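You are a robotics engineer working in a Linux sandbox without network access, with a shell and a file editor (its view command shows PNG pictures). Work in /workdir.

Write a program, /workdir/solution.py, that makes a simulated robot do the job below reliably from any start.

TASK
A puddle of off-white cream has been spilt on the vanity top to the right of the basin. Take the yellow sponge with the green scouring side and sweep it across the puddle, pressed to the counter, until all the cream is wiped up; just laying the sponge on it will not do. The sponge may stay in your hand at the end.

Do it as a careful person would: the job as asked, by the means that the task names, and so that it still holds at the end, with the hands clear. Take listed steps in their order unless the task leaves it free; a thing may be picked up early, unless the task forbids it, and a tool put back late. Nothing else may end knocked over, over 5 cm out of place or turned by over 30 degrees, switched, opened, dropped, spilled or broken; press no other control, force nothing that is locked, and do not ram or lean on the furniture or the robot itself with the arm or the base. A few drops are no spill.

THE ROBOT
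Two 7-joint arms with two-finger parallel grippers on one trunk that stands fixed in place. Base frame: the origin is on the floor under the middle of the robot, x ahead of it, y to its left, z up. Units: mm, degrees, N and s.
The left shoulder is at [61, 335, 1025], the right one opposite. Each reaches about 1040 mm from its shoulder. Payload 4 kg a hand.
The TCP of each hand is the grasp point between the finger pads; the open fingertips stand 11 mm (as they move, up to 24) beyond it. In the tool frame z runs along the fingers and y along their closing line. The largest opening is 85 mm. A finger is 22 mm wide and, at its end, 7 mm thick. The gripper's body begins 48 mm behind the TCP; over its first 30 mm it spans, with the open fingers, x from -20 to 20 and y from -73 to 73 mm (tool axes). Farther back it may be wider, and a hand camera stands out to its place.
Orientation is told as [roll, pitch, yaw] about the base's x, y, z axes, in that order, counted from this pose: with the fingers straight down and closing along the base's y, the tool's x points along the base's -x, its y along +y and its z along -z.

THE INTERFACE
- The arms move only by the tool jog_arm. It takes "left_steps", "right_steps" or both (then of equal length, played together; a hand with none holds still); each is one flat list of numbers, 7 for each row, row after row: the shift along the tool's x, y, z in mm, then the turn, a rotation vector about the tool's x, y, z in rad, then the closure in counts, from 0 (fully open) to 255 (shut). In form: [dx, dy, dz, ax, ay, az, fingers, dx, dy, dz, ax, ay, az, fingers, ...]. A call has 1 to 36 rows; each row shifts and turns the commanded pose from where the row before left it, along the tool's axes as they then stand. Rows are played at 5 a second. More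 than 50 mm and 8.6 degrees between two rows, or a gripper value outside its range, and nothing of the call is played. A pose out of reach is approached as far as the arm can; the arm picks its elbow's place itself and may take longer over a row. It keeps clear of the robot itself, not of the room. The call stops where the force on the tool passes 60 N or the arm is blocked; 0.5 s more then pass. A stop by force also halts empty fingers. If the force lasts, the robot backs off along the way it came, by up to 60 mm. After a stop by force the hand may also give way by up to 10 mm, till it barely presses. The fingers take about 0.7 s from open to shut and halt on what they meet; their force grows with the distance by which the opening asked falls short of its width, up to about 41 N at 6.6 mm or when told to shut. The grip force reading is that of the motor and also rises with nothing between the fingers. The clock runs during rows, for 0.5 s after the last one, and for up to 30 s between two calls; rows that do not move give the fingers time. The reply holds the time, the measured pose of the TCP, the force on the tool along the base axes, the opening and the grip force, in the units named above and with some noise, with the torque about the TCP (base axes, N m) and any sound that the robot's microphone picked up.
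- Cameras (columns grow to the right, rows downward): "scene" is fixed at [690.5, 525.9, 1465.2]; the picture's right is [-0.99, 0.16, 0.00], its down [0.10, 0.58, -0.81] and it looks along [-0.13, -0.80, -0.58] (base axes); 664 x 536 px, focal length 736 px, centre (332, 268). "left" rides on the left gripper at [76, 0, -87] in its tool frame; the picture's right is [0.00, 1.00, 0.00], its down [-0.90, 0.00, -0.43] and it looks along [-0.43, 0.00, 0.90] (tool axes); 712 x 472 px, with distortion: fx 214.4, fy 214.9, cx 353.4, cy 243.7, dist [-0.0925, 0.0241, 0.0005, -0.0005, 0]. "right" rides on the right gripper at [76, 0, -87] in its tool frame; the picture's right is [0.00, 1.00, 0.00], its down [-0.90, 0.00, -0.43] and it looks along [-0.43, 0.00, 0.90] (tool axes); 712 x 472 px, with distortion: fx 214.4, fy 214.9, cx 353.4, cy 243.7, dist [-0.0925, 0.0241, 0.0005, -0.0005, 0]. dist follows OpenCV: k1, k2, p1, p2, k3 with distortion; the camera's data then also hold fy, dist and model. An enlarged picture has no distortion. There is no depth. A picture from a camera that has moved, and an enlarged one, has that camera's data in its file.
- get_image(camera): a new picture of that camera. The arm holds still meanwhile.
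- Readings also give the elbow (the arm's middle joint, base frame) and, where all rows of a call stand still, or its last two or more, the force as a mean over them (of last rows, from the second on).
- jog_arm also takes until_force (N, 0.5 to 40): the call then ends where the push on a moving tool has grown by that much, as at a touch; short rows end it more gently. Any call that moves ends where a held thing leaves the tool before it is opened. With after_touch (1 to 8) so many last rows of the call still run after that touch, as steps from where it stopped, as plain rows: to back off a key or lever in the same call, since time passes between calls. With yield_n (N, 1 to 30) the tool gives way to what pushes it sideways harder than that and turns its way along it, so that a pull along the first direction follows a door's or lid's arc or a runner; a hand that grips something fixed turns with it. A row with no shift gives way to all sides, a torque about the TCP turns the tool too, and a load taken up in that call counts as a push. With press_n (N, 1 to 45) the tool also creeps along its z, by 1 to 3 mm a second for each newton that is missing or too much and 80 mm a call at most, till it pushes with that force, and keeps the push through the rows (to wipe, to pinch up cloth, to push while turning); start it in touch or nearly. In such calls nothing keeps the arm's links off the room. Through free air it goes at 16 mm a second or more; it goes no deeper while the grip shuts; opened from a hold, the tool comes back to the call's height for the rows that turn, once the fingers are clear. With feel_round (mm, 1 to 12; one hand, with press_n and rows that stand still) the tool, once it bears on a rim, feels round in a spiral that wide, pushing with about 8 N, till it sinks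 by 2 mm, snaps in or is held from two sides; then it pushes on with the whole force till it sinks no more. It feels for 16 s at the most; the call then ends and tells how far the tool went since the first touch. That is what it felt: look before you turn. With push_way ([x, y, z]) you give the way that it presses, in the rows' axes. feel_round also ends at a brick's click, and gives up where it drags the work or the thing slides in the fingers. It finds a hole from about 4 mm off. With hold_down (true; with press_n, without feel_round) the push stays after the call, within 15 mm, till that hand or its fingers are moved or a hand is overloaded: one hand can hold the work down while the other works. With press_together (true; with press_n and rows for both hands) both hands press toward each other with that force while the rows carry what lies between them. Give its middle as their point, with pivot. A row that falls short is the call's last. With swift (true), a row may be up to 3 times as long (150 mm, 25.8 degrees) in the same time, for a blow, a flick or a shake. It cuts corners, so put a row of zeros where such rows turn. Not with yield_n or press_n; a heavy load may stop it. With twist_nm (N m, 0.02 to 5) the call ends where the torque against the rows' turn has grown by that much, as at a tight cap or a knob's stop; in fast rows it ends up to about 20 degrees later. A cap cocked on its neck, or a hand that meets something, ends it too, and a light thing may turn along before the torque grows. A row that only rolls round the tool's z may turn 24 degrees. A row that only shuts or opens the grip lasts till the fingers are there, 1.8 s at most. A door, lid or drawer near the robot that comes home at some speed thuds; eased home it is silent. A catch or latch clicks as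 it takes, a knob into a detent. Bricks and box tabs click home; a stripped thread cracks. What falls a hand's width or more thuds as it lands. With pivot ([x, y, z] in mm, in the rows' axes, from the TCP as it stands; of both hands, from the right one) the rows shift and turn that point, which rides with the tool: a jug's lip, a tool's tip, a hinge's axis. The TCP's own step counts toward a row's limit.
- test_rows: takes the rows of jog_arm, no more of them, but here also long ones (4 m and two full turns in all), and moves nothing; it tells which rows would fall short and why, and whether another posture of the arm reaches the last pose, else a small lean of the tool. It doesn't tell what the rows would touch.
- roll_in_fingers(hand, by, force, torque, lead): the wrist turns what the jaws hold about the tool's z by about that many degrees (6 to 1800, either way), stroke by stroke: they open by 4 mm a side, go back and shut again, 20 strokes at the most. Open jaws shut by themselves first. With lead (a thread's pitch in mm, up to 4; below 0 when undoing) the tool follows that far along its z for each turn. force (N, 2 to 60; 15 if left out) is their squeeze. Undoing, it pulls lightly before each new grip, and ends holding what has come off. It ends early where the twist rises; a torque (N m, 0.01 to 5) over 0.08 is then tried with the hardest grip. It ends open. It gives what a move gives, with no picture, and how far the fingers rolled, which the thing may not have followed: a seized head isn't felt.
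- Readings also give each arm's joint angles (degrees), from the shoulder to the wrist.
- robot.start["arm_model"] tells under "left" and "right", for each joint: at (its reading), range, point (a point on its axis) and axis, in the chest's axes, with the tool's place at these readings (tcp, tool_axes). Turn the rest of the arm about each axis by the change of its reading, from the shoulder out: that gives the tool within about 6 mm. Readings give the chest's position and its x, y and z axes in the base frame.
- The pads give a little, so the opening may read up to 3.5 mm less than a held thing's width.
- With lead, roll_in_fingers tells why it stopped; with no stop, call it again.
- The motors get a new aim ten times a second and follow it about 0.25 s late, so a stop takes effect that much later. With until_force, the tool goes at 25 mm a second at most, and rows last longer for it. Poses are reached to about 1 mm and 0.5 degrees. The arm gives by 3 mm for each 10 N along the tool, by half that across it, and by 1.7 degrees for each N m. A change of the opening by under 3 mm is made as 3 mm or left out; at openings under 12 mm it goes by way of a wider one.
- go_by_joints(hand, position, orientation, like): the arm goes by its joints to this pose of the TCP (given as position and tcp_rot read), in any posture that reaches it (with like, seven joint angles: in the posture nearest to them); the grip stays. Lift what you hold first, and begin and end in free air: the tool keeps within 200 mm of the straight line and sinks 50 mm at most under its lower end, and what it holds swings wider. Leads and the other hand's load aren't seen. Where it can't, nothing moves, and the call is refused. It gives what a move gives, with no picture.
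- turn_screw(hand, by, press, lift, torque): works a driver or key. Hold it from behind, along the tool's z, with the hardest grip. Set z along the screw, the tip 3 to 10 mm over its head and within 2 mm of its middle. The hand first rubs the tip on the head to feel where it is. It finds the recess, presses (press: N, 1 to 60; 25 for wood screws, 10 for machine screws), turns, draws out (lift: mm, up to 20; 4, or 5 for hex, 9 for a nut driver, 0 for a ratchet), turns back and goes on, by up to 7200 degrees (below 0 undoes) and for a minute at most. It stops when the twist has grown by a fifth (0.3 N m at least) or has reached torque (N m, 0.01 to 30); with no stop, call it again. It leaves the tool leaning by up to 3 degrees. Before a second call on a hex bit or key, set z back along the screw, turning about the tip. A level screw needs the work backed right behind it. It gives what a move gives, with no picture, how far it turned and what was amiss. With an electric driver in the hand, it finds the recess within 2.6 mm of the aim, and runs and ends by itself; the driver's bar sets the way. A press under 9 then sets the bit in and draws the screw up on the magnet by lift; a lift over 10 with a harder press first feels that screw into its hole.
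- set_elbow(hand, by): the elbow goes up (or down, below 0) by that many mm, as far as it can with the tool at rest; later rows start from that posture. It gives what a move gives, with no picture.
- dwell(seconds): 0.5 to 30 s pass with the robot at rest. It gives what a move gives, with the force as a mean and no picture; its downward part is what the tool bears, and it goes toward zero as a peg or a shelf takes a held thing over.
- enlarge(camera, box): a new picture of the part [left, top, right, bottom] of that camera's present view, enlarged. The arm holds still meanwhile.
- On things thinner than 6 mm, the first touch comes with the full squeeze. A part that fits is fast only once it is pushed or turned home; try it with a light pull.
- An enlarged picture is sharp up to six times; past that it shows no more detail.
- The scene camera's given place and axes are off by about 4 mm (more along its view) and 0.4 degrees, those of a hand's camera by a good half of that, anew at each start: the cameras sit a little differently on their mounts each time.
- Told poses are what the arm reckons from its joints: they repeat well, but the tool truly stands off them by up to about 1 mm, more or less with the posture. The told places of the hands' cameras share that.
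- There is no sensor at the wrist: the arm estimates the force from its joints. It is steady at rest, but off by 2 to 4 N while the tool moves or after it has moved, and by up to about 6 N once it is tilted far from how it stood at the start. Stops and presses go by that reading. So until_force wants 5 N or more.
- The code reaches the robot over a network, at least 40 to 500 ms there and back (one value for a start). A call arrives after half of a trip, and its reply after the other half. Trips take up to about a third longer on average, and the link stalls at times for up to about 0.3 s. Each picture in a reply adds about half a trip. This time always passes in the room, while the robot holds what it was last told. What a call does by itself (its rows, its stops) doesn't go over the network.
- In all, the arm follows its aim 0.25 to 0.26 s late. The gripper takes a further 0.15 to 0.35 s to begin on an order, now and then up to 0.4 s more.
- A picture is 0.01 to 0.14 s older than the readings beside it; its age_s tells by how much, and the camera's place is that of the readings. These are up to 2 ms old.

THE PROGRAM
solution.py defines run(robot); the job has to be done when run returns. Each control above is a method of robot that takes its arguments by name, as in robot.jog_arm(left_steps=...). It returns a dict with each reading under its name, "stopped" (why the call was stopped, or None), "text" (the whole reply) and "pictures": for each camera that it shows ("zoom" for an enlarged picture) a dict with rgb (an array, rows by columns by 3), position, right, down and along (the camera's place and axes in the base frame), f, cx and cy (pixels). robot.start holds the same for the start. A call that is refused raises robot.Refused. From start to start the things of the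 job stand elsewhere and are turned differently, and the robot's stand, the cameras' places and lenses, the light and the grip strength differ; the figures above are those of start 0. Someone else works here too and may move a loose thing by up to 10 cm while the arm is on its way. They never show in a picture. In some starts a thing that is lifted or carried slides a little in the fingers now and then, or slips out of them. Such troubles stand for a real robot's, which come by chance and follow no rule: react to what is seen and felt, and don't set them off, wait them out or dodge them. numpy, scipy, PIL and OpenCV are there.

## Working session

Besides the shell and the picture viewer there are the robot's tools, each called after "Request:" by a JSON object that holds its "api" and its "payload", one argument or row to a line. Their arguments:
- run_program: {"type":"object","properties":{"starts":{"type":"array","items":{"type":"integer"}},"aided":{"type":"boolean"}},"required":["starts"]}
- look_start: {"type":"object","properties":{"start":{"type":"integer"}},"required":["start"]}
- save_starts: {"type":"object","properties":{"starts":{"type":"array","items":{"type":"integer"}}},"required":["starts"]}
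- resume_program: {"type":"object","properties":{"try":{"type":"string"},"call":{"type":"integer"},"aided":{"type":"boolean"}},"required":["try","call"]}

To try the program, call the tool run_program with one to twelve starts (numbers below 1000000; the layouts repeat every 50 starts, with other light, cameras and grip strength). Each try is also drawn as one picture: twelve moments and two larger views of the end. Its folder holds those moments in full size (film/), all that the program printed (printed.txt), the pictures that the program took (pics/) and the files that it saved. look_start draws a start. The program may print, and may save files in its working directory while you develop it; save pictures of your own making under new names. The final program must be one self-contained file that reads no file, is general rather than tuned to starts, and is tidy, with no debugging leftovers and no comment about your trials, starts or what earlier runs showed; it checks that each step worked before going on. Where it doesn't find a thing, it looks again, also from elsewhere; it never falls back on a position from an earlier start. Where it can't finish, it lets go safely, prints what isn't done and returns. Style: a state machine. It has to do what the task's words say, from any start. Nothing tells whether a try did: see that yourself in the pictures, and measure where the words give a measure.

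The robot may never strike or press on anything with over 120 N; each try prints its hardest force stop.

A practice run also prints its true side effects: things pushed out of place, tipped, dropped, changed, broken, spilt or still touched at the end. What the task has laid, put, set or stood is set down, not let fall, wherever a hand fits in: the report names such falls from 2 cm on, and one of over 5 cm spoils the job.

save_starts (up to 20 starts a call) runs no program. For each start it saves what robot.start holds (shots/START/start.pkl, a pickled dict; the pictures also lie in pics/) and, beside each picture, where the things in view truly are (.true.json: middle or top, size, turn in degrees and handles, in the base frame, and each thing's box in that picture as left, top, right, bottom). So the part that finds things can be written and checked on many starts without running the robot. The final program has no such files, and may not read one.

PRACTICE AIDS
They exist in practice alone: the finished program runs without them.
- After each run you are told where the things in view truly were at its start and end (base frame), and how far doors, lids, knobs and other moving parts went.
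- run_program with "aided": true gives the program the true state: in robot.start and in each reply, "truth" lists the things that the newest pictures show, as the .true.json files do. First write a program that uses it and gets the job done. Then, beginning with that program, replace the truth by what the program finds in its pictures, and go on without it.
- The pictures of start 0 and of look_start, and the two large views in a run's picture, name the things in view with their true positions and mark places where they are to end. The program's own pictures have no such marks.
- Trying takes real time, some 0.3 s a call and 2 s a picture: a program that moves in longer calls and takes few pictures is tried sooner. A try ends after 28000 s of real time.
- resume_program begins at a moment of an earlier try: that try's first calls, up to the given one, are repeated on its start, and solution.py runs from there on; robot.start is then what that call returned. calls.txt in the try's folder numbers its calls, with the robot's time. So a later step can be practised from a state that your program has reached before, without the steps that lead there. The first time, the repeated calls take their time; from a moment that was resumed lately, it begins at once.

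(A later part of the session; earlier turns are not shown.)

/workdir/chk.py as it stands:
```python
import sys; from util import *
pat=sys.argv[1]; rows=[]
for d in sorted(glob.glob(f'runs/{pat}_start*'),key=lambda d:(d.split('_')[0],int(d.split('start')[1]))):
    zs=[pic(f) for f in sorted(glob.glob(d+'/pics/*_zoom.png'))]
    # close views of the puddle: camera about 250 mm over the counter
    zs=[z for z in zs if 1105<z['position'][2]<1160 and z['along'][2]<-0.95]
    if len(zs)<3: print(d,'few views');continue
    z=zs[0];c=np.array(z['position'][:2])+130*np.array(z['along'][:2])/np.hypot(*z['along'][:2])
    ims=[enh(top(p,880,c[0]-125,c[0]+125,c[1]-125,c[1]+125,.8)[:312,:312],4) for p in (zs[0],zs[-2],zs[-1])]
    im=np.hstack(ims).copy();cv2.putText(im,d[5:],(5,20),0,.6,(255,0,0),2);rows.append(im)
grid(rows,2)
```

View /workdir/m0.png

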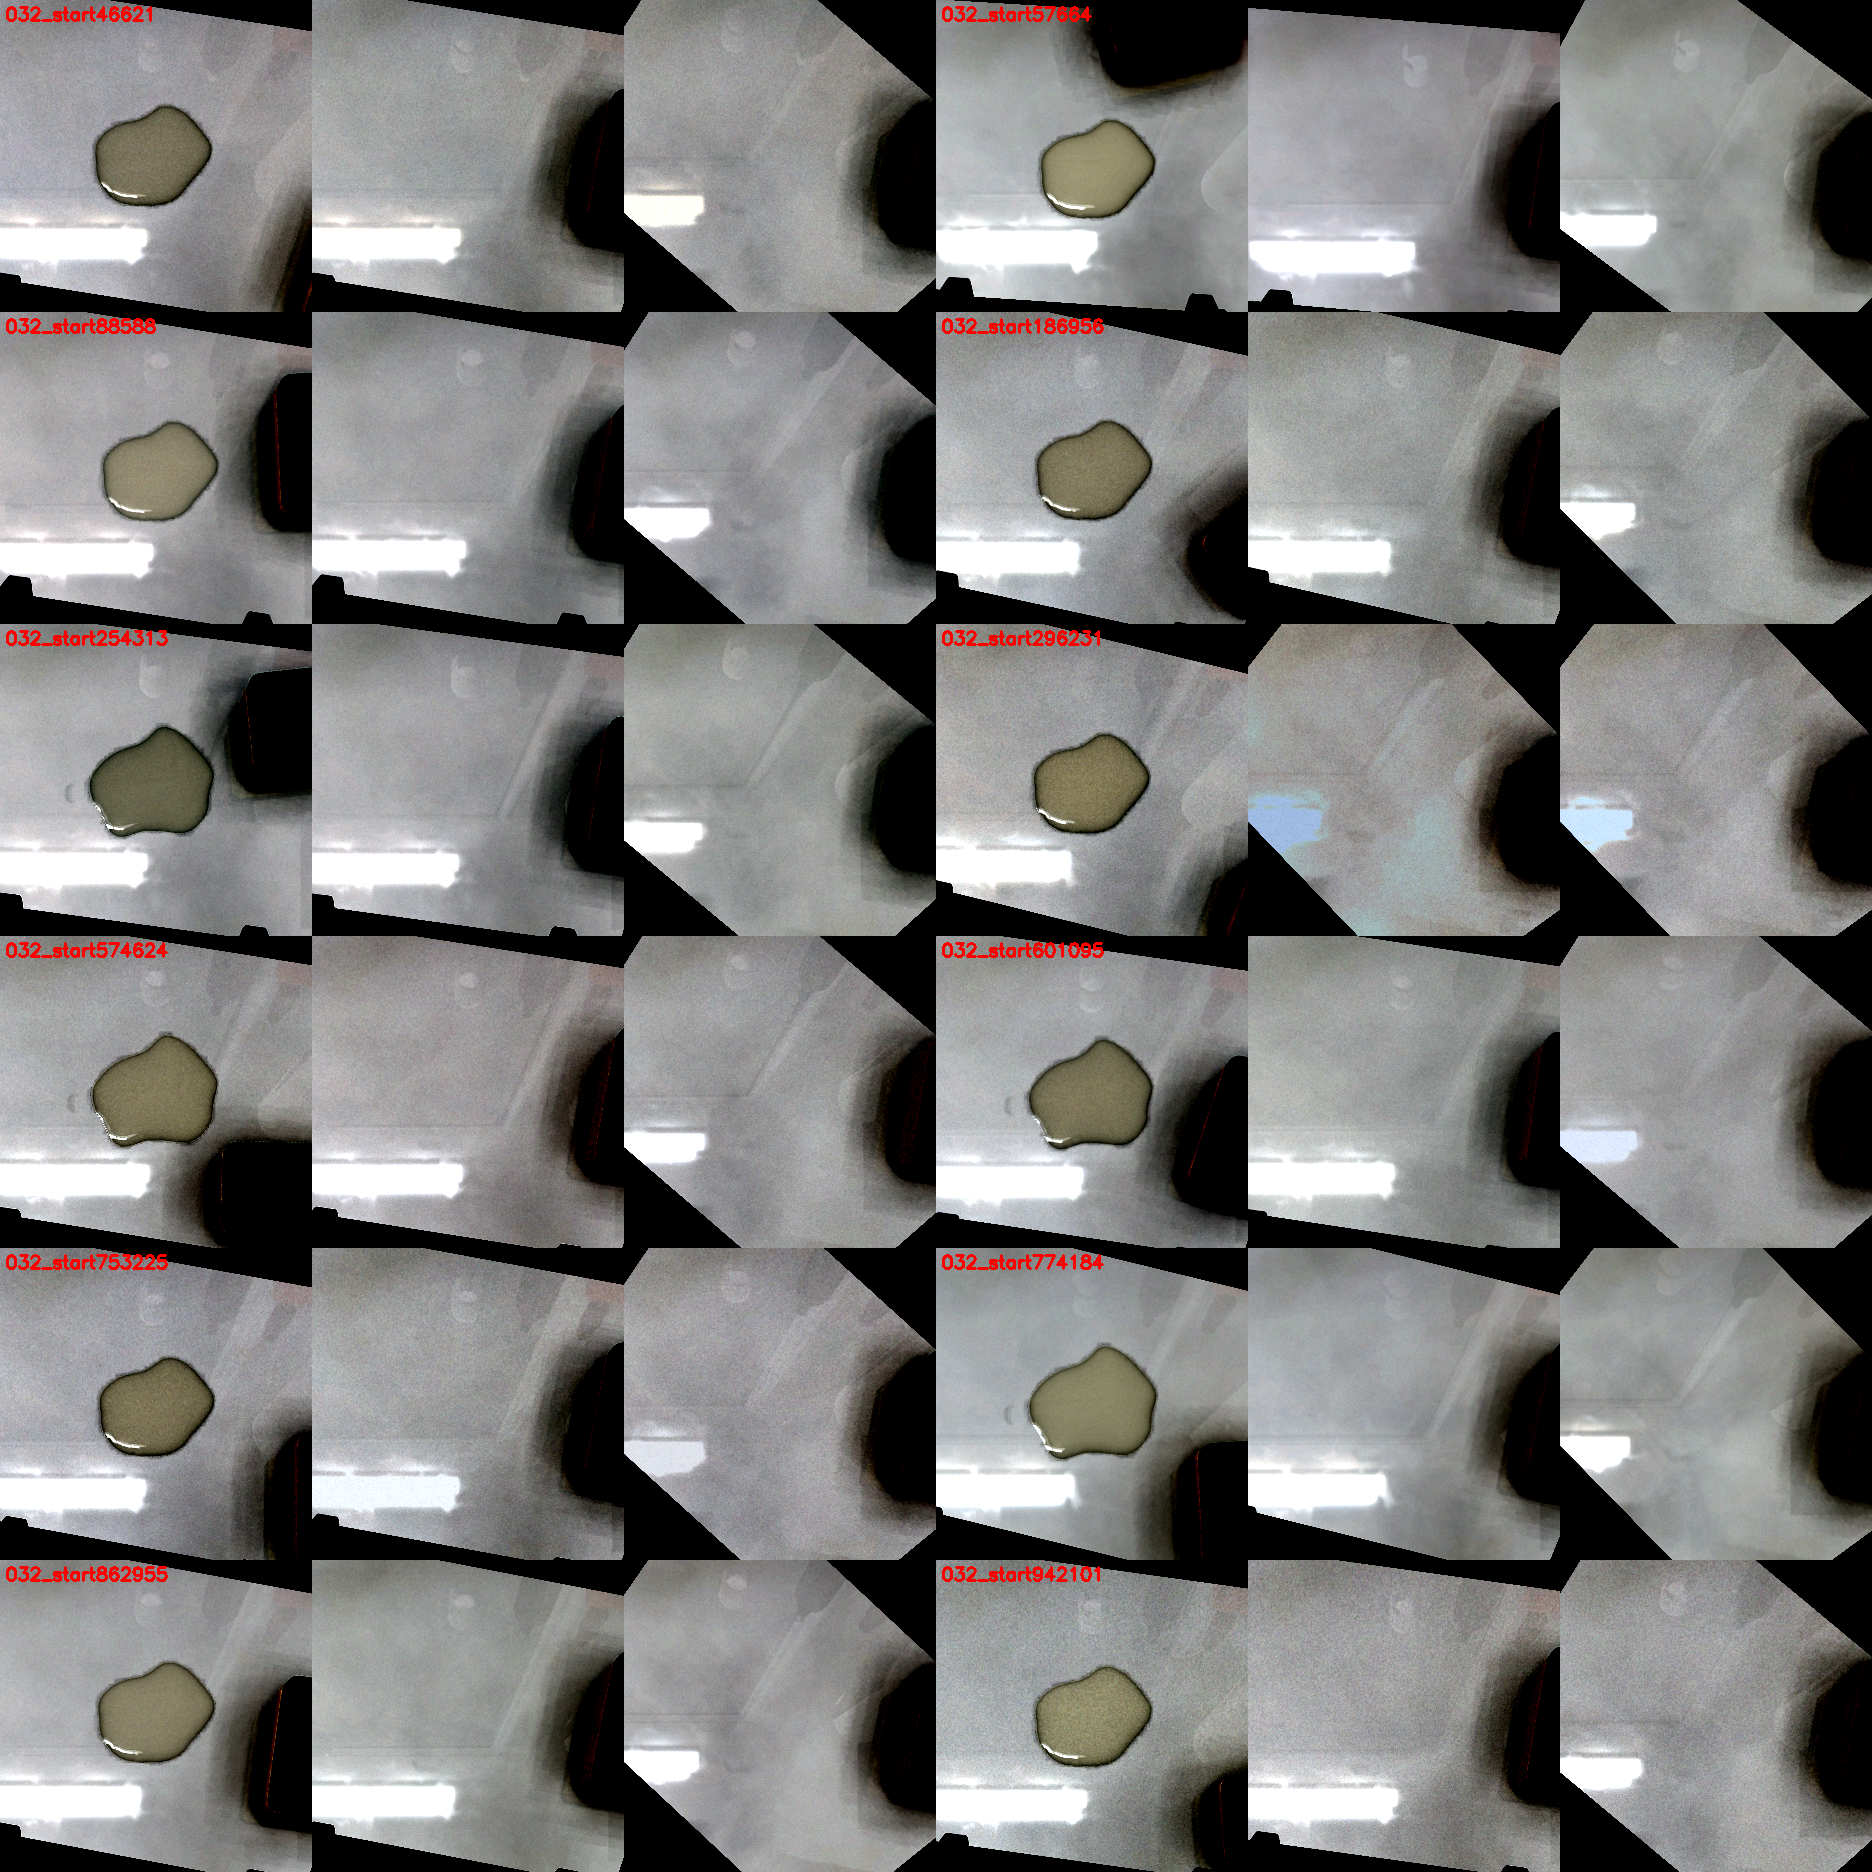

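Request:
{"api": "run_program", "payload": {
  "starts": [462104,487677,946840,455833,280310,860676,450879,154015,829073,47,48,49]
}}

```text
start 462104: the program ran to its end; ended at 83 s after 45 calls; force stops 0; side effects: none; picture: runs/033_start462104/film.png
truly, at the start (base frame, mm): sponge middle [672.0, -94.0, 896.0]
truly, at the end (base frame, mm): sponge middle [761.0, -80.0, 896.0]; pink lotion cap middle [938.0, -114.0, 998.0], turned -96.0 degrees; pink lotion bottle middle [938.0, -114.0, 937.0], turned -96.0 degrees; black body mist bottle middle [993.0, -60.0, 968.0], turned -102.0 degrees; paper towel roll middle [885.0, -200.0, 1021.0], turned 110.0 degrees; makeup mirror head middle [788.0, -358.0, 1173.0], turned to 37.0 degrees (shut -20.0, open 200.0); mouthwash bottle middle [1078.0, 19.0, 1009.0], turned -104.0 degrees; mirror cord middle [691.0, -417.0, 887.0]; brow gel bottle middle [1022.0, -115.0, 927.0], turned -90.0 degrees; roll-on perfume bottle middle [1005.0, -167.0, 929.0], turned -90.0 degrees; tissue box middle [716.0, -530.0, 936.0], turned -90.0 degrees; mirror light knob middle [759.0, -315.0, 918.0], turned to 0.0 degrees (shut 0.0, open 90.0); purple body mist bottle middle [1088.0, -63.0, 957.0], turned -60.0 degrees
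truly, parts that move: night light switch slides from 0 (shut) to 10 (open) mm: 0 at the start, 0 to 0 on the way, 0 at the end; makeup mirror head turns from -20 (shut) to 200 (open) degrees: 37 at the start, 37 to 37 on the way, 37 at the end; mirror light knob turns from 0 (shut) to 90 (open) degrees: 0 at the start, 0 to 0 on the way, 0 at the end; pink lotion spray button slides from 0 (shut) to 5 (open) mm: -0 at the start, -0 to -0 on the way, -0 at the end; cold tap lever turns from 0 (shut) to 75 (open) degrees: 0 at the start, 0 to 0 on the way, 0 at the end; right vanity drawer slides from 0 (shut) to 360 (open) mm: 0 at the start, 0 to 0 on the way, 0 at the end
Done: the cream is wiped up and the sponge lies on the counter.

start 487677: the program ran to its end; ended at 82 s after 47 calls; force stops 0; side effects: none; picture: runs/033_start487677/film.png
truly, at the start (base frame, mm): sponge middle [664.0, -27.0, 896.0]
truly, at the end (base frame, mm): sponge middle [758.0, -85.0, 896.0]; pink lotion bottle middle [938.0, -114.0, 937.0], turned -96.0 degrees; black body mist bottle middle [993.0, -60.0, 968.0], turned -102.0 degrees; paper towel roll middle [885.0, -200.0, 1021.0], turned 110.0 degrees; makeup mirror head middle [788.0, -358.0, 1173.0], turned to 37.0 degrees (shut -20.0, open 200.0); mouthwash bottle middle [1078.0, 19.0, 1009.0], turned -104.0 degrees; mirror cord middle [691.0, -417.0, 887.0]; brow gel bottle middle [1022.0, -115.0, 927.0], turned -90.0 degrees; roll-on perfume bottle middle [1005.0, -167.0, 929.0], turned -90.0 degrees; tissue box middle [716.0, -530.0, 936.0], turned -90.0 degrees; mirror light knob middle [759.0, -315.0, 918.0], turned to 0.0 degrees (shut 0.0, open 90.0); purple body mist bottle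 middle [1088.0, -63.0, 957.0], turned -60.0 degrees
truly, parts that move: night light switch slides from 0 (shut) to 10 (open) mm: 0 at the start, 0 to 0 on the way, 0 at the end; makeup mirror head turns from -20 (shut) to 200 (open) degrees: 37 at the start, 37 to 37 on the way, 37 at the end; mirror light knob turns from 0 (shut) to 90 (open) degrees: 0 at the start, 0 to 0 on the way, 0 at the end; pink lotion spray button slides from 0 (shut) to 5 (open) mm: -0 at the start, -0 to -0 on the way, -0 at the end; cold tap lever turns from 0 (shut) to 75 (open) degrees: 0 at the start, 0 to 0 on the way, 0 at the end; right vanity drawer slides from 0 (shut) to 360 (open) mm: 0 at the start, 0 to 0 on the way, 0 at the end
Done: the cream is wiped up and the sponge lies on the counter.

start 946840: the program ran to its end; ended at 98 s after 48 calls; force stops 0; side effects: none; picture: runs/033_start946840/film.png
truly, at the start (base frame, mm): sponge middle [680.0, -38.0, 896.0]; makeup mirror head middle [788.0, -358.0, 1173.0], turned to 37.0 degrees (shut -20.0, open 200.0); night light switch middle [634.0, -561.0, 1178.0], slid to 0.0 (shut 0.0, open 10.0); night light middle [629.0, -582.0, 1218.0], turned 180.0 degrees; mirror light knob middle [759.0, -315.0, 918.0], turned to 0.0 degrees (shut 0.0, open 90.0); mirror cord middle [691.0, -417.0, 887.0]
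truly, at the end (base frame, mm): sponge middle [758.0, -84.0, 896.0]; pink lotion cap middle [938.0, -114.0, 998.0], turned -96.0 degrees; pink lotion bottle middle [938.0, -114.0, 937.0], turned -96.0 degrees; black body mist bottle middle [993.0, -60.0, 968.0], turned -102.0 degrees; paper towel roll middle [885.0, -200.0, 1021.0], turned 110.0 degrees; mouthwash bottle middle [1078.0, 19.0, 1009.0], turned -104.0 degrees; makeup mirror head middle [788.0, -358.0, 1173.0], turned to 37.0 degrees (shut -20.0, open 200.0); mirror cord middle [691.0, -417.0, 887.0]; brow gel bottle middle [1022.0, -115.0, 927.0], turned -90.0 degrees; roll-on perfume bottle middle [1005.0, -167.0, 929.0], turned -90.0 degrees; purple body mist bottle middle [1088.0, -63.0, 957.0], turned -60.0 degrees; tissue box middle [716.0, -530.0, 936.0], turned -90.0 degrees
truly, parts that move: makeup mirror head turns from -20 (shut) to 200 (open) degrees: 37 at the start, 37 to 37 on the way, 37 at the end; night light switch slides from 0 (shut) to 10 (open) mm: 0 at the start, 0 to 0 on the way, 0 at the end; mirror light knob turns from 0 (shut) to 90 (open) degrees: 0 at the start, 0 to 0 on the way, 0 at the end; pink lotion spray button slides from 0 (shut) to 5 (open) mm: -0 at the start, -0 to -0 on the way, -0 at the end; cold tap lever turns from 0 (shut) to 75 (open) degrees: 0 at the start, 0 to 0 on the way, 0 at the end; hair mist spray button slides from 0 (shut) to 5 (open) mm: -0 at the start, -0 to -0 on the way, -0 at the end; right vanity drawer slides from 0 (shut) to 360 (open) mm: 0 at the start, 0 to 0 on the way, 0 at the end
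Done: the cream is wiped up and the sponge lies on the counter.

start 455833: the program ran to its end; ended at 89 s after 46 calls; force stops 0; side effects: none; picture: runs/033_start455833/film.png
truly, at the start (base frame, mm): sponge middle [740.0, -58.0, 896.0]
truly, at the end (base frame, mm): sponge middle [813.0, -34.0, 896.0]; pink lotion cap middle [988.0, -64.0, 998.0], turned -96.0 degrees; night light switch middle [684.0, -511.0, 1178.0], slid to 0.0 (shut 0.0, open 10.0); pink lotion bottle middle [988.0, -64.0, 937.0], turned -96.0 degrees; night light middle [679.0, -532.0, 1218.0], turned 180.0 degrees; black body mist bottle middle [1043.0, -10.0, 968.0], turned -102.0 degrees; paper towel roll middle [935.0, -150.0, 1021.0], turned 110.0 degrees; mouthwash bottle middle [1128.0, 69.0, 1009.0], turned -104.0 degrees; brow gel bottle middle [1072.0, -65.0, 927.0], turned -90.0 degrees; roll-on perfume bottle middle [1055.0, -117.0, 929.0], turned -90.0 degrees
truly, parts that move: pink lotion spray button slides from 0 (shut) to 5 (open) mm: -0 at the start, -0 to -0 on the way, -0 at the end; mirror light knob turns from 0 (shut) to 90 (open) degrees: 0 at the start, 0 to 0 on the way, 0 at the end; cold tap lever turns from 0 (shut) to 75 (open) degrees: 0 at the start, 0 to 0 on the way, 0 at the end; makeup mirror head turns from -20 (shut) to 200 (open) degrees: 37 at the start, 37 to 37 on the way, 37 at the end; right vanity drawer slides from 0 (shut) to 360 (open) mm: 0 at the start, 0 to 0 on the way, 0 at the end; night light switch slides from 0 (shut) to 10 (open) mm: 0 at the start, 0 to 0 on the way, 0 at the end
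Done: the cream is wiped up and the sponge lies on the counter.

start 280310: the program ran to its end; ended at 87 s after 46 calls; force stops 0; side effects: none; picture: runs/033_start280310/film.png
truly, at the start (base frame, mm): sponge middle [747.0, 43.0, 896.0]
truly, at the end (base frame, mm): sponge middle [766.0, 12.0, 896.0]; night light switch middle [634.0, -461.0, 1178.0], slid to 0.0 (shut 0.0, open 10.0); night light middle [629.0, -482.0, 1218.0], turned 180.0 degrees; pink lotion cap middle [938.0, -14.0, 998.0], turned -96.0 degrees; pink lotion bottle middle [938.0, -14.0, 937.0], turned -96.0 degrees; black body mist bottle middle [993.0, 40.0, 968.0], turned -102.0 degrees; paper towel roll middle [885.0, -100.0, 1021.0], turned 110.0 degrees; mirror cord middle [691.0, -317.0, 887.0]; mouthwash bottle middle [1078.0, 119.0, 1009.0], turned -104.0 degrees; tissue box middle [716.0, -430.0, 936.0], turned -90.0 degrees; brow gel bottle middle [1022.0, -15.0, 927.0], turned -90.0 degrees; roll-on perfume bottle middle [1005.0, -67.0, 929.0], turned -90.0 degrees
truly, parts that move: makeup mirror head turns from -20 (shut) to 200 (open) degrees: 37 at the start, 37 to 37 on the way, 37 at the end; mirror light knob turns from 0 (shut) to 90 (open) degrees: 0 at the start, 0 to 0 on the way, 0 at the end; pink lotion spray button slides from 0 (shut) to 5 (open) mm: -0 at the start, -0 to -0 on the way, -0 at the end; cold tap lever turns from 0 (shut) to 75 (open) degrees: 0 at the start, 0 to 0 on the way, 0 at the end; right vanity drawer slides from 0 (shut) to 360 (open) mm: 0 at the start, 0 to 0 on the way, 0 at the end; night light switch slides from 0 (shut) to 10 (open) mm: 0 at the start, 0 to 0 on the way, 0 at the end
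Done: the cream is wiped up and the sponge lies on the counter.

start 860676: the program ran to its end; ended at 85 s after 46 calls; force stops 0; side effects: none; picture: runs/033_start860676/film.png
truly, at the start (base frame, mm): sponge middle [662.0, 23.0, 896.0]; makeup mirror head middle [738.0, -258.0, 1173.0], turned to 37.0 degrees (shut -20.0, open 200.0); mirror light knob middle [709.0, -215.0, 918.0], turned to 0.0 degrees (shut 0.0, open 90.0); mirror cord middle [641.0, -317.0, 887.0]; makeup mirror middle [738.0, -258.0, 1030.0], turned -146.0 degrees; tissue box middle [666.0, -430.0, 936.0], turned -90.0 degrees; paper towel roll middle [835.0, -100.0, 1021.0], turned 110.0 degrees
truly, at the end (base frame, mm): sponge middle [717.0, 13.0, 896.0]; pink lotion bottle middle [888.0, -14.0, 937.0], turned -96.0 degrees; black body mist bottle middle [943.0, 40.0, 968.0], turned -102.0 degrees; makeup mirror head middle [738.0, -258.0, 1173.0], turned to 37.0 degrees (shut -20.0, open 200.0); tissue box middle [666.0, -430.0, 936.0], turned -90.0 degrees; mirror cord middle [641.0, -317.0, 887.0]; paper towel roll middle [835.0, -100.0, 1021.0], turned 110.0 degrees; mouthwash bottle middle [1028.0, 119.0, 1009.0], turned -104.0 degrees; brow gel bottle middle [972.0, -15.0, 927.0], turned -90.0 degrees; mirror light knob middle [709.0, -215.0, 918.0], turned to 0.0 degrees (shut 0.0, open 90.0); makeup mirror middle [738.0, -258.0, 1030.0], turned -146.0 degrees; roll-on perfume bottle middle [955.0, -67.0, 929.0], turned -90.0 degrees
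truly, parts that move: makeup mirror head turns from -20 (shut) to 200 (open) degrees: 37 at the start, 37 to 37 on the way, 37 at the end; mirror light knob turns from 0 (shut) to 90 (open) degrees: 0 at the start, 0 to 0 on the way, 0 at the end; pink lotion spray button slides from 0 (shut) to 5 (open) mm: -0 at the start, -0 to -0 on the way, -0 at the end; cold tap lever turns from 0 (shut) to 75 (open) degrees: 0 at the start, 0 to 0 on the way, 0 at the end; right vanity drawer slides from 0 (shut) to 360 (open) mm: 0 at the start, 0 to 0 on the way, 0 at the end
Done: the cream is wiped up and the sponge lies on the counter.

start 450879: the program ran to its end; ended at 88 s after 44 calls; force stops 0; side effects: none; picture: runs/033_start450879/film.png
truly, at the start (base frame, mm): sponge middle [686.0, -117.0, 896.0]; makeup mirror head middle [738.0, -358.0, 1173.0], turned to 37.0 degrees (shut -20.0, open 200.0); mirror light knob middle [709.0, -315.0, 918.0], turned to 0.0 degrees (shut 0.0, open 90.0); mirror cord middle [641.0, -417.0, 887.0]; makeup mirror middle [738.0, -358.0, 1030.0], turned -146.0 degrees; paper towel roll middle [835.0, -200.0, 1021.0], turned 110.0 degrees
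truly, at the end (base frame, mm): sponge middle [708.0, -80.0, 896.0]; night light middle [579.0, -582.0, 1218.0], turned 180.0 degrees; pink lotion spray button middle [888.0, -114.0, 1006.0], slid to -0.0 (shut 0.0, open 5.0); pink lotion cap middle [888.0, -114.0, 998.0], turned -96.0 degrees; pink lotion bottle middle [888.0, -114.0, 937.0], turned -96.0 degrees; makeup mirror head middle [738.0, -358.0, 1173.0], turned to 37.0 degrees (shut -20.0, open 200.0); black body mist spray button middle [943.0, -60.0, 1068.0], slid to -0.0 (shut 0.0, open 5.0); black body mist cap middle [943.0, -60.0, 1062.0], turned -102.0 degrees; black body mist bottle middle [943.0, -60.0, 968.0], turned -102.0 degrees; paper towel roll middle [835.0, -200.0, 1021.0], turned 110.0 degrees; mirror cord middle [641.0, -417.0, 887.0]; mouthwash bottle middle [1028.0, 19.0, 1009.0], turned -104.0 degrees; mirror light knob middle [709.0, -315.0, 918.0], turned to 0.0 degrees (shut 0.0, open 90.0); tissue box middle [666.0, -530.0, 936.0], turned -90.0 degrees; brow gel bottle middle [972.0, -115.0, 927.0], turned -90.0 degrees; makeup mirror middle [738.0, -358.0, 1030.0], turned -146.0 degrees
truly, parts that move: makeup mirror head turns from -20 (shut) to 200 (open) degrees: 37 at the start, 37 to 37 on the way, 37 at the end; mirror light knob turns from 0 (shut) to 90 (open) degrees: 0 at the start, 0 to 0 on the way, 0 at the end; pink lotion spray button slides from 0 (shut) to 5 (open) mm: -0 at the start, -0 to -0 on the way, -0 at the end; black body mist spray button slides from 0 (shut) to 5 (open) mm: -0 at the start, -0 to -0 on the way, -0 at the end; cold tap lever turns from 0 (shut) to 75 (open) degrees: 0 at the start, 0 to 0 on the way, 0 at the end; right vanity drawer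 slides from 0 (shut) to 360 (open) mm: 0 at the start, 0 to 0 on the way, 0 at the end
Done: the cream is wiped up and the sponge lies on the counter.

start 154015: the program ran to its end; ended at 85 s after 48 calls; force stops 0; side effects: none; picture: runs/033_start154015/film.png
truly, at the start (base frame, mm): sponge middle [948.0, 24.0, 896.0]
truly, at the end (base frame, mm): sponge middle [810.0, -86.0, 896.0]; pink lotion spray button middle [988.0, -114.0, 1006.0], slid to -0.0 (shut 0.0, open 5.0); pink lotion cap middle [988.0, -114.0, 998.0], turned -96.0 degrees; pink lotion bottle middle [988.0, -114.0, 937.0], turned -96.0 degrees; black body mist spray button middle [1043.0, -60.0, 1068.0], slid to -0.0 (shut 0.0, open 5.0); black body mist cap middle [1043.0, -60.0, 1062.0], turned -102.0 degrees; black body mist bottle middle [1043.0, -60.0, 968.0], turned -102.0 degrees; paper towel roll middle [935.0, -200.0, 1021.0], turned 110.0 degrees; night light middle [679.0, -582.0, 1218.0], turned 180.0 degrees; mouthwash bottle middle [1128.0, 19.0, 1009.0], turned -104.0 degrees; brow gel bottle middle [1072.0, -115.0, 927.0], turned -90.0 degrees; roll-on perfume cap middle [1055.0, -167.0, 983.0], turned -90.0 degrees; roll-on perfume bottle middle [1055.0, -167.0, 929.0], turned -90.0 degrees; purple body mist bottle middle [1138.0, -63.0, 957.0], turned -60.0 degrees
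truly, parts that move: pink lotion spray button slides from 0 (shut) to 5 (open) mm: -0 at the start, -0 to -0 on the way, -0 at the end; black body mist spray button slides from 0 (shut) to 5 (open) mm: -0 at the start, -0 to -0 on the way, -0 at the end; mirror light knob turns from 0 (shut) to 90 (open) degrees: 0 at the start, 0 to 0 on the way, 0 at the end; hair mist spray button slides from 0 (shut) to 5 (open) mm: -0 at the start, -0 to -0 on the way, -0 at the end; right vanity drawer slides from 0 (shut) to 360 (open) mm: 0 at the start, 0 to 0 on the way, 0 at the end; cold tap lever turns from 0 (shut) to 75 (open) degrees: 0 at the start, 0 to 0 on the way, 0 at the end
Done: the cream is wiped up and the sponge lies on the counter.

start 829073: the program ran to its end; ended at 83 s after 47 calls; force stops 0; side effects: none; picture: runs/033_start829073/film.png
truly, at the start (base frame, mm): sponge middle [628.0, -18.0, 896.0]; makeup mirror head middle [738.0, -258.0, 1173.0], turned to 37.0 degrees (shut -20.0, open 200.0); mirror light knob middle [709.0, -215.0, 918.0], turned to 0.0 degrees (shut 0.0, open 90.0); mirror cord middle [641.0, -317.0, 887.0]; makeup mirror middle [738.0, -258.0, 1030.0], turned -146.0 degrees; paper towel roll middle [835.0, -100.0, 1021.0], turned 110.0 degrees; tissue box middle [666.0, -430.0, 936.0], turned -90.0 degrees
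truly, at the end (base frame, mm): sponge middle [716.0, 14.0, 896.0]; pink lotion bottle middle [888.0, -14.0, 937.0], turned -96.0 degrees; makeup mirror head middle [738.0, -258.0, 1173.0], turned to 37.0 degrees (shut -20.0, open 200.0); black body mist bottle middle [943.0, 40.0, 968.0], turned -102.0 degrees; tissue box middle [666.0, -430.0, 936.0], turned -90.0 degrees; mirror cord middle [641.0, -317.0, 887.0]; paper towel roll middle [835.0, -100.0, 1021.0], turned 110.0 degrees; mouthwash bottle middle [1028.0, 119.0, 1009.0], turned -104.0 degrees; mirror light knob middle [709.0, -215.0, 918.0], turned to 0.0 degrees (shut 0.0, open 90.0); brow gel bottle middle [972.0, -15.0, 927.0], turned -90.0 degrees; makeup mirror middle [738.0, -258.0, 1030.0], turned -146.0 degrees; roll-on perfume bottle middle [955.0, -67.0, 929.0], turned -90.0 degrees
truly, parts that move: makeup mirror head turns from -20 (shut) to 200 (open) degrees: 37 at the start, 37 to 37 on the way, 37 at the end; mirror light knob turns from 0 (shut) to 90 (open) degrees: 0 at the start, 0 to 0 on the way, 0 at the end; pink lotion spray button slides from 0 (shut) to 5 (open) mm: -0 at the start, -0 to -0 on the way, -0 at the end; cold tap lever turns from 0 (shut) to 75 (open) degrees: 0 at the start, 0 to 0 on the way, 0 at the end; eye wash box flap turns from 0 (shut) to 160 (open) degrees: -0 at the start, -0 to -0 on the way, -0 at the end; right vanity drawer slides from 0 (shut) to 360 (open) mm: 0 at the start, 0 to 0 on the way, 0 at the end; hot tap lever turns from 0 (shut) to 75 (open) degrees: 0 at the start, 0 to 0 on the way, 0 at the end
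Done: the cream is wiped up and the sponge lies on the counter.

start 47: the program ran to its end; ended at 89 s after 47 calls; force stops 0; side effects: none; picture: runs/033_start47/film.png
truly, at the start (base frame, mm): sponge middle [631.0, -20.0, 896.0]; makeup mirror head middle [738.0, -258.0, 1173.0], turned to 37.0 degrees (shut -20.0, open 200.0); mirror light knob middle [709.0, -215.0, 918.0], turned to 0.0 degrees (shut 0.0, open 90.0); mirror cord middle [641.0, -317.0, 887.0]; makeup mirror middle [738.0, -258.0, 1030.0], turned -146.0 degrees; paper towel roll middle [835.0, -100.0, 1021.0], turned 110.0 degrees; tissue box middle [666.0, -430.0, 936.0], turned -90.0 degrees
truly, at the end (base frame, mm): sponge middle [716.0, 14.0, 896.0]; pink lotion cap middle [888.0, -14.0, 998.0], turned -96.0 degrees; pink lotion bottle middle [888.0, -14.0, 937.0], turned -96.0 degrees; black body mist bottle middle [943.0, 40.0, 968.0], turned -102.0 degrees; makeup mirror head middle [738.0, -258.0, 1173.0], turned to 37.0 degrees (shut -20.0, open 200.0); tissue box middle [666.0, -430.0, 936.0], turned -90.0 degrees; mirror cord middle [641.0, -317.0, 887.0]; paper towel roll middle [835.0, -100.0, 1021.0], turned 110.0 degrees; mouthwash bottle middle [1028.0, 119.0, 1009.0], turned -104.0 degrees; brow gel bottle middle [972.0, -15.0, 927.0], turned -90.0 degrees; mirror light knob middle [709.0, -215.0, 918.0], turned to 0.0 degrees (shut 0.0, open 90.0); makeup mirror middle [738.0, -258.0, 1030.0], turned -146.0 degrees; roll-on perfume bottle middle [955.0, -67.0, 929.0], turned -90.0 degrees; purple body mist bottle middle [1038.0, 37.0, 957.0], turned -60.0 degrees
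truly, parts that move: makeup mirror head turns from -20 (shut) to 200 (open) degrees: 37 at the start, 37 to 37 on the way, 37 at the end; mirror light knob turns from 0 (shut) to 90 (open) degrees: 0 at the start, 0 to 0 on the way, 0 at the end; pink lotion spray button slides from 0 (shut) to 5 (open) mm: -0 at the start, -0 to -0 on the way, -0 at the end; cold tap lever turns from 0 (shut) to 75 (open) degrees: 0 at the start, 0 to 0 on the way, 0 at the end; right vanity drawer slides from 0 (shut) to 360 (open) mm: 0 at the start, 0 to 0 on the way, 0 at the end
Done: the cream is wiped up and the sponge lies on the counter.

start 48: the program ran to its end; ended at 96 s after 47 calls; force stops 0; side effects: none; picture: runs/033_start48/film.png
truly, at the start (base frame, mm): sponge middle [639.0, 16.0, 896.0]; makeup mirror head middle [738.0, -258.0, 1173.0], turned to 37.0 degrees (shut -20.0, open 200.0); mirror light knob middle [709.0, -215.0, 918.0], turned to 0.0 degrees (shut 0.0, open 90.0); mirror cord middle [641.0, -317.0, 887.0]; makeup mirror middle [738.0, -258.0, 1030.0], turned -146.0 degrees; tissue box middle [666.0, -430.0, 936.0], turned -90.0 degrees; paper towel roll middle [835.0, -100.0, 1021.0], turned 110.0 degrees
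truly, at the end (base frame, mm): sponge middle [716.0, 15.0, 896.0]; pink lotion bottle middle [888.0, -14.0, 937.0], turned -96.0 degrees; makeup mirror head middle [738.0, -258.0, 1173.0], turned to 37.0 degrees (shut -20.0, open 200.0); black body mist bottle middle [943.0, 40.0, 968.0], turned -102.0 degrees; tissue box middle [666.0, -430.0, 936.0], turned -90.0 degrees; mirror cord middle [641.0, -317.0, 887.0]; paper towel roll middle [835.0, -100.0, 1021.0], turned 110.0 degrees; mouthwash bottle middle [1028.0, 119.0, 1009.0], turned -104.0 degrees; mirror light knob middle [709.0, -215.0, 918.0], turned to 0.0 degrees (shut 0.0, open 90.0); brow gel bottle middle [972.0, -15.0, 927.0], turned -90.0 degrees; makeup mirror middle [738.0, -258.0, 1030.0], turned -146.0 degrees; roll-on perfume bottle middle [955.0, -67.0, 929.0], turned -90.0 degrees
truly, parts that move: makeup mirror head turns from -20 (shut) to 200 (open) degrees: 37 at the start, 37 to 37 on the way, 37 at the end; mirror light knob turns from 0 (shut) to 90 (open) degrees: 0 at the start, 0 to 0 on the way, 0 at the end; pink lotion spray button slides from 0 (shut) to 5 (open) mm: -0 at the start, -0 to -0 on the way, -0 at the end; cold tap lever turns from 0 (shut) to 75 (open) degrees: 0 at the start, 0 to 0 on the way, 0 at the end; right vanity drawer slides from 0 (shut) to 360 (open) mm: 0 at the start, 0 to 0 on the way, 0 at the end
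Done: the cream is wiped up and the sponge lies on the counter.

start 49: the program ran to its end; ended at 83 s after 48 calls; force stops 0; side effects: none; picture: runs/033_start49/film.png
truly, at the start (base frame, mm): sponge middle [724.0, -51.0, 896.0]
truly, at the end (base frame, mm): sponge middle [762.0, -39.0, 896.0]; pink lotion spray button middle [938.0, -64.0, 1006.0], slid to -0.0 (shut 0.0, open 5.0); pink lotion cap middle [938.0, -64.0, 998.0], turned -96.0 degrees; pink lotion bottle middle [938.0, -64.0, 937.0], turned -96.0 degrees; black body mist bottle middle [993.0, -10.0, 968.0], turned -102.0 degrees; paper towel roll middle [885.0, -150.0, 1021.0], turned 110.0 degrees; makeup mirror head middle [788.0, -308.0, 1173.0], turned to 37.0 degrees (shut -20.0, open 200.0); mouthwash bottle middle [1078.0, 69.0, 1009.0], turned -104.0 degrees; mirror cord middle [691.0, -367.0, 887.0]; brow gel bottle middle [1022.0, -65.0, 927.0], turned -90.0 degrees; tissue box middle [716.0, -480.0, 936.0], turned -90.0 degrees; roll-on perfume bottle middle [1005.0, -117.0, 929.0], turned -90.0 degrees; purple body mist bottle middle [1088.0, -13.0, 957.0], turned -60.0 degrees
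truly, parts that move: makeup mirror head turns from -20 (shut) to 200 (open) degrees: 37 at the start, 37 to 37 on the way, 37 at the end; pink lotion spray button slides from 0 (shut) to 5 (open) mm: -0 at the start, -0 to -0 on the way, -0 at the end; mirror light knob turns from 0 (shut) to 90 (open) degrees: 0 at the start, 0 to 0 on the way, 0 at the end; cold tap lever turns from 0 (shut) to 75 (open) degrees: 0 at the start, 0 to 0 on the way, 0 at the end; hair mist spray button slides from 0 (shut) to 5 (open) mm: -0 at the start, -0 to -0 on the way, -0 at the end; right vanity drawer slides from 0 (shut) to 360 (open) mm: 0 at the start, 0 to 0 on the way, 0 at the end
Done: the cream is wiped up and the sponge lies on the counter.
```

```bash
cd /workdir && python3 chk.py 033; cmp main.py solution.py && echo same; grep -n "open(\|import \|truth\|dev" solution.py
```

```text
same
9:from contextlib import suppress
10:from dataclasses import dataclass
11:from itertools import islice
13:import cv2
14:import numpy as np
15:from scipy import ndimage
16:from scipy.optimize import least_squares
17:from scipy.spatial.transform import Rotation
```

View /workdir/m0.png

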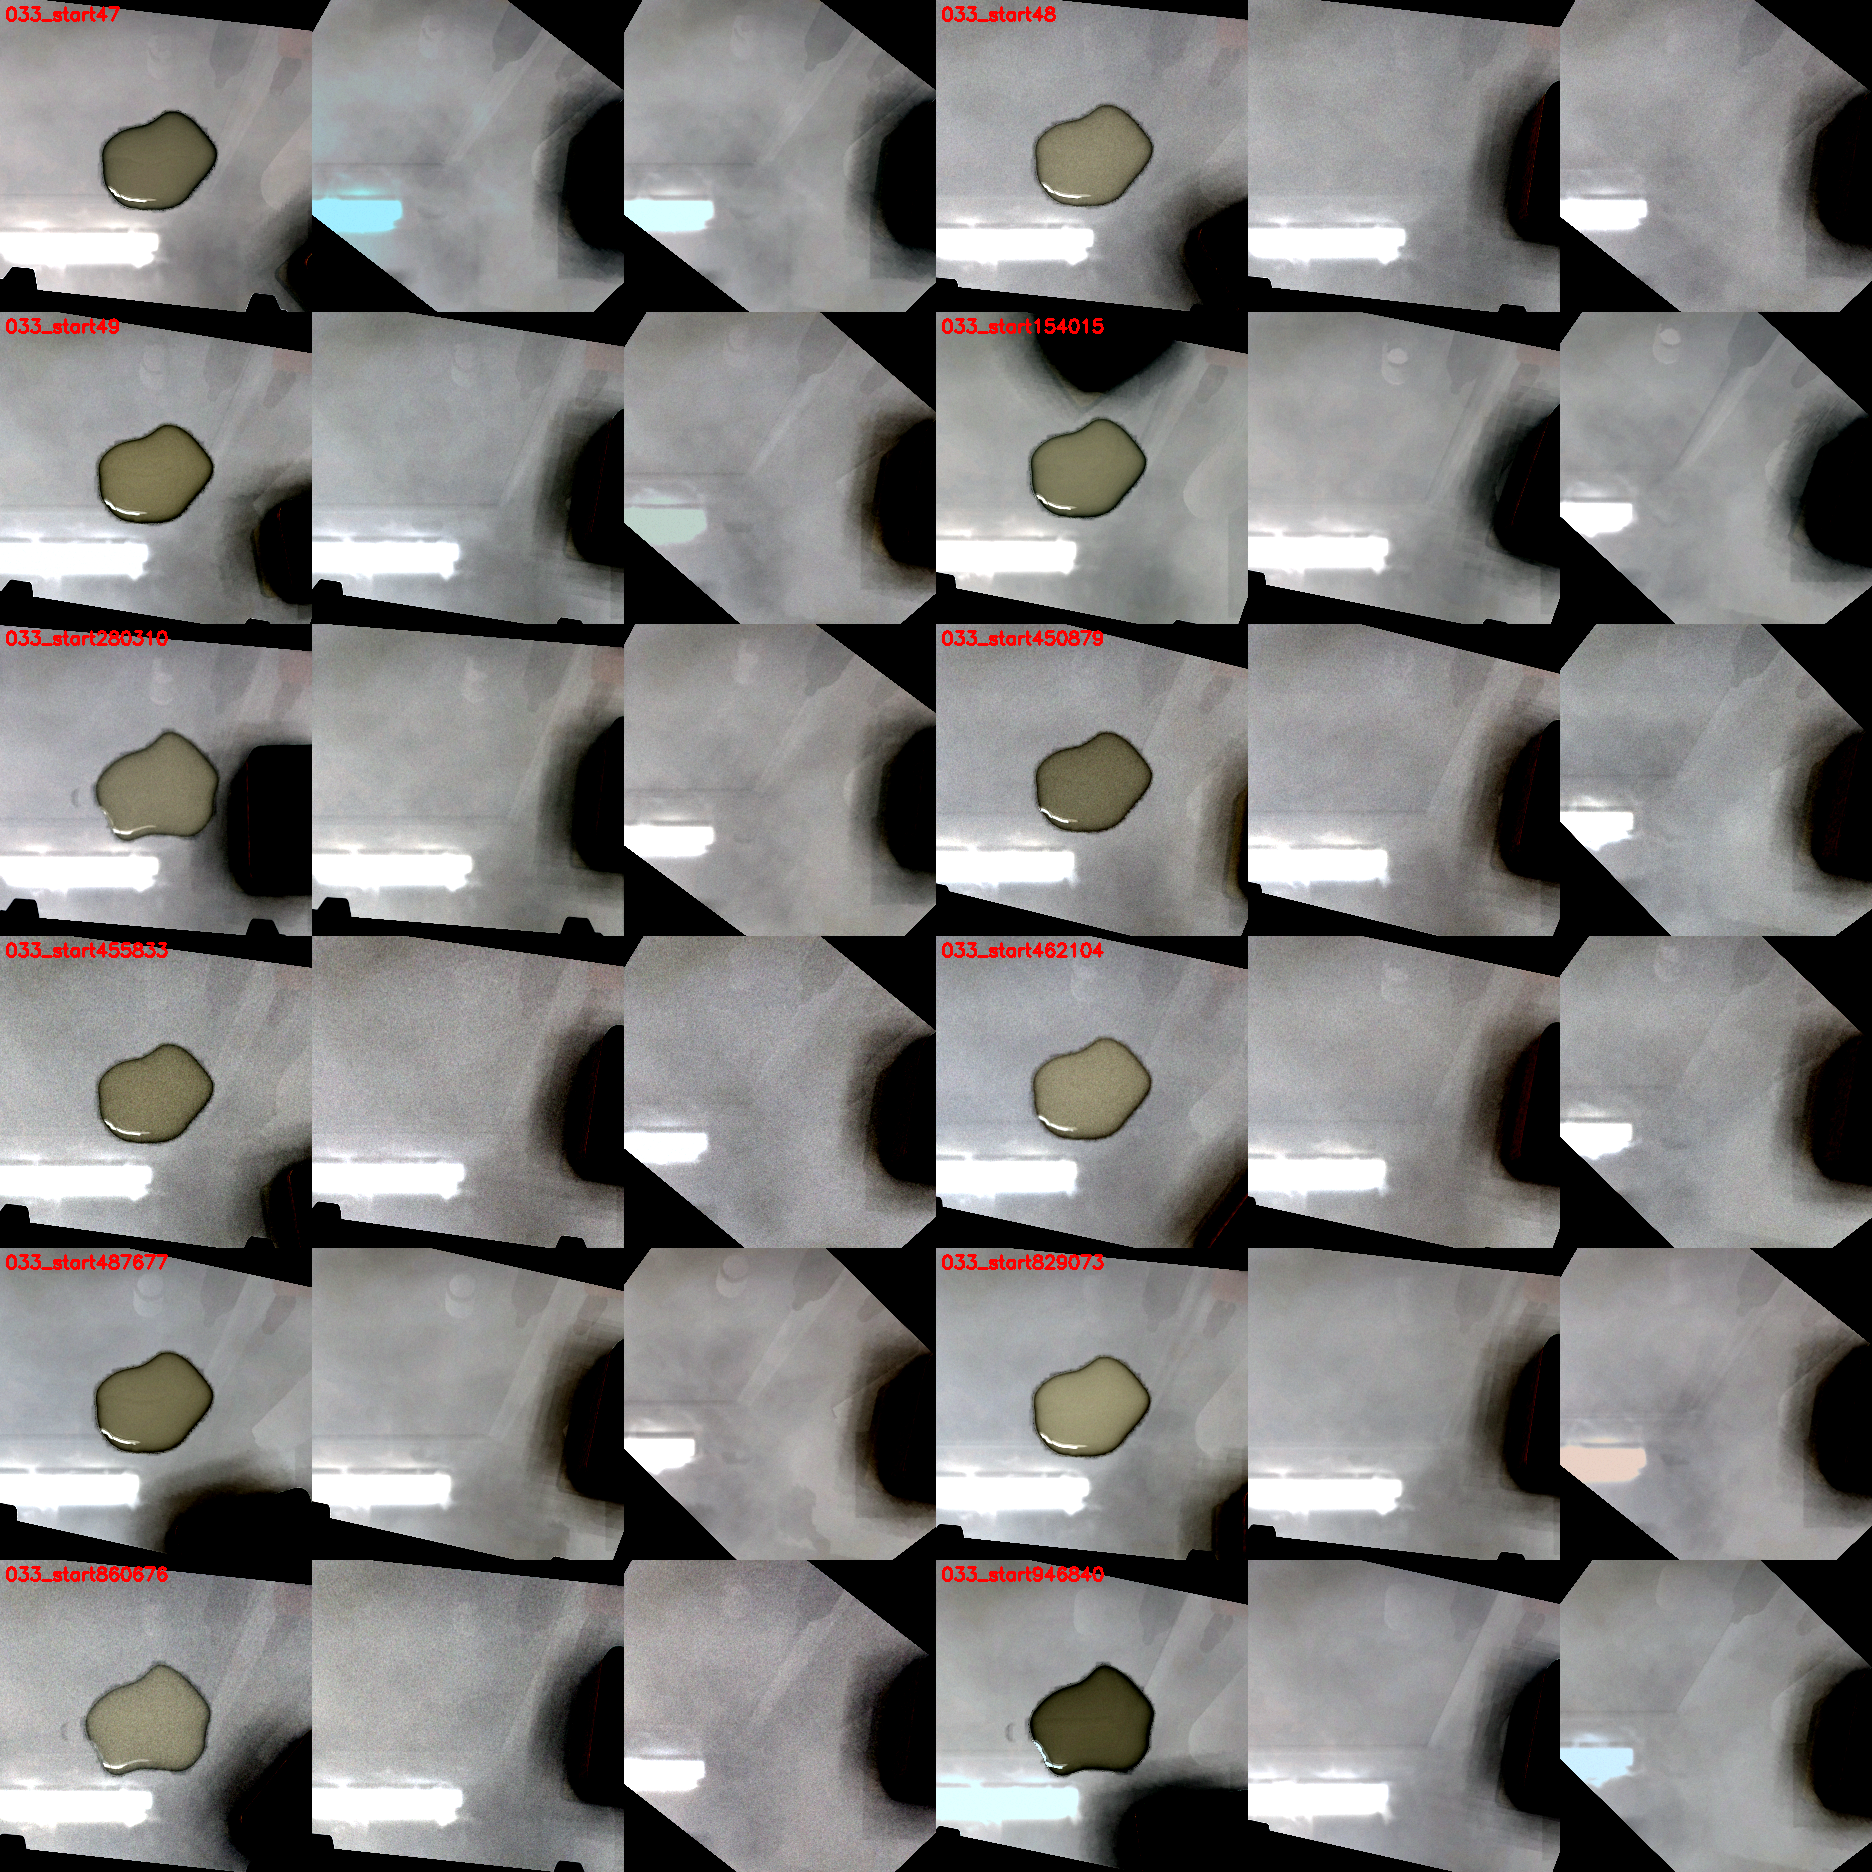

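View /workdir/runs/033_start49/film.png

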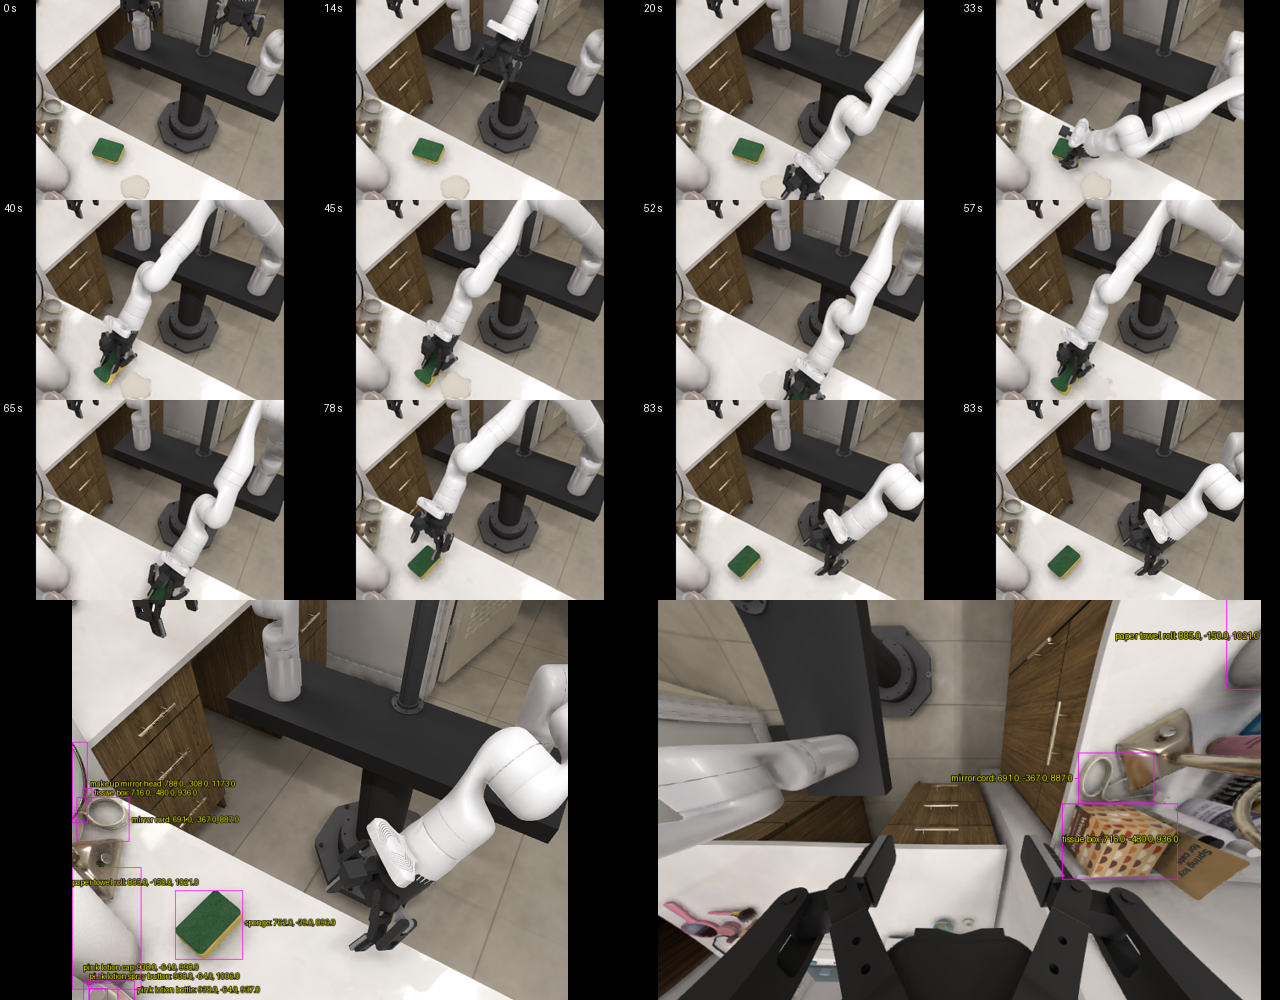

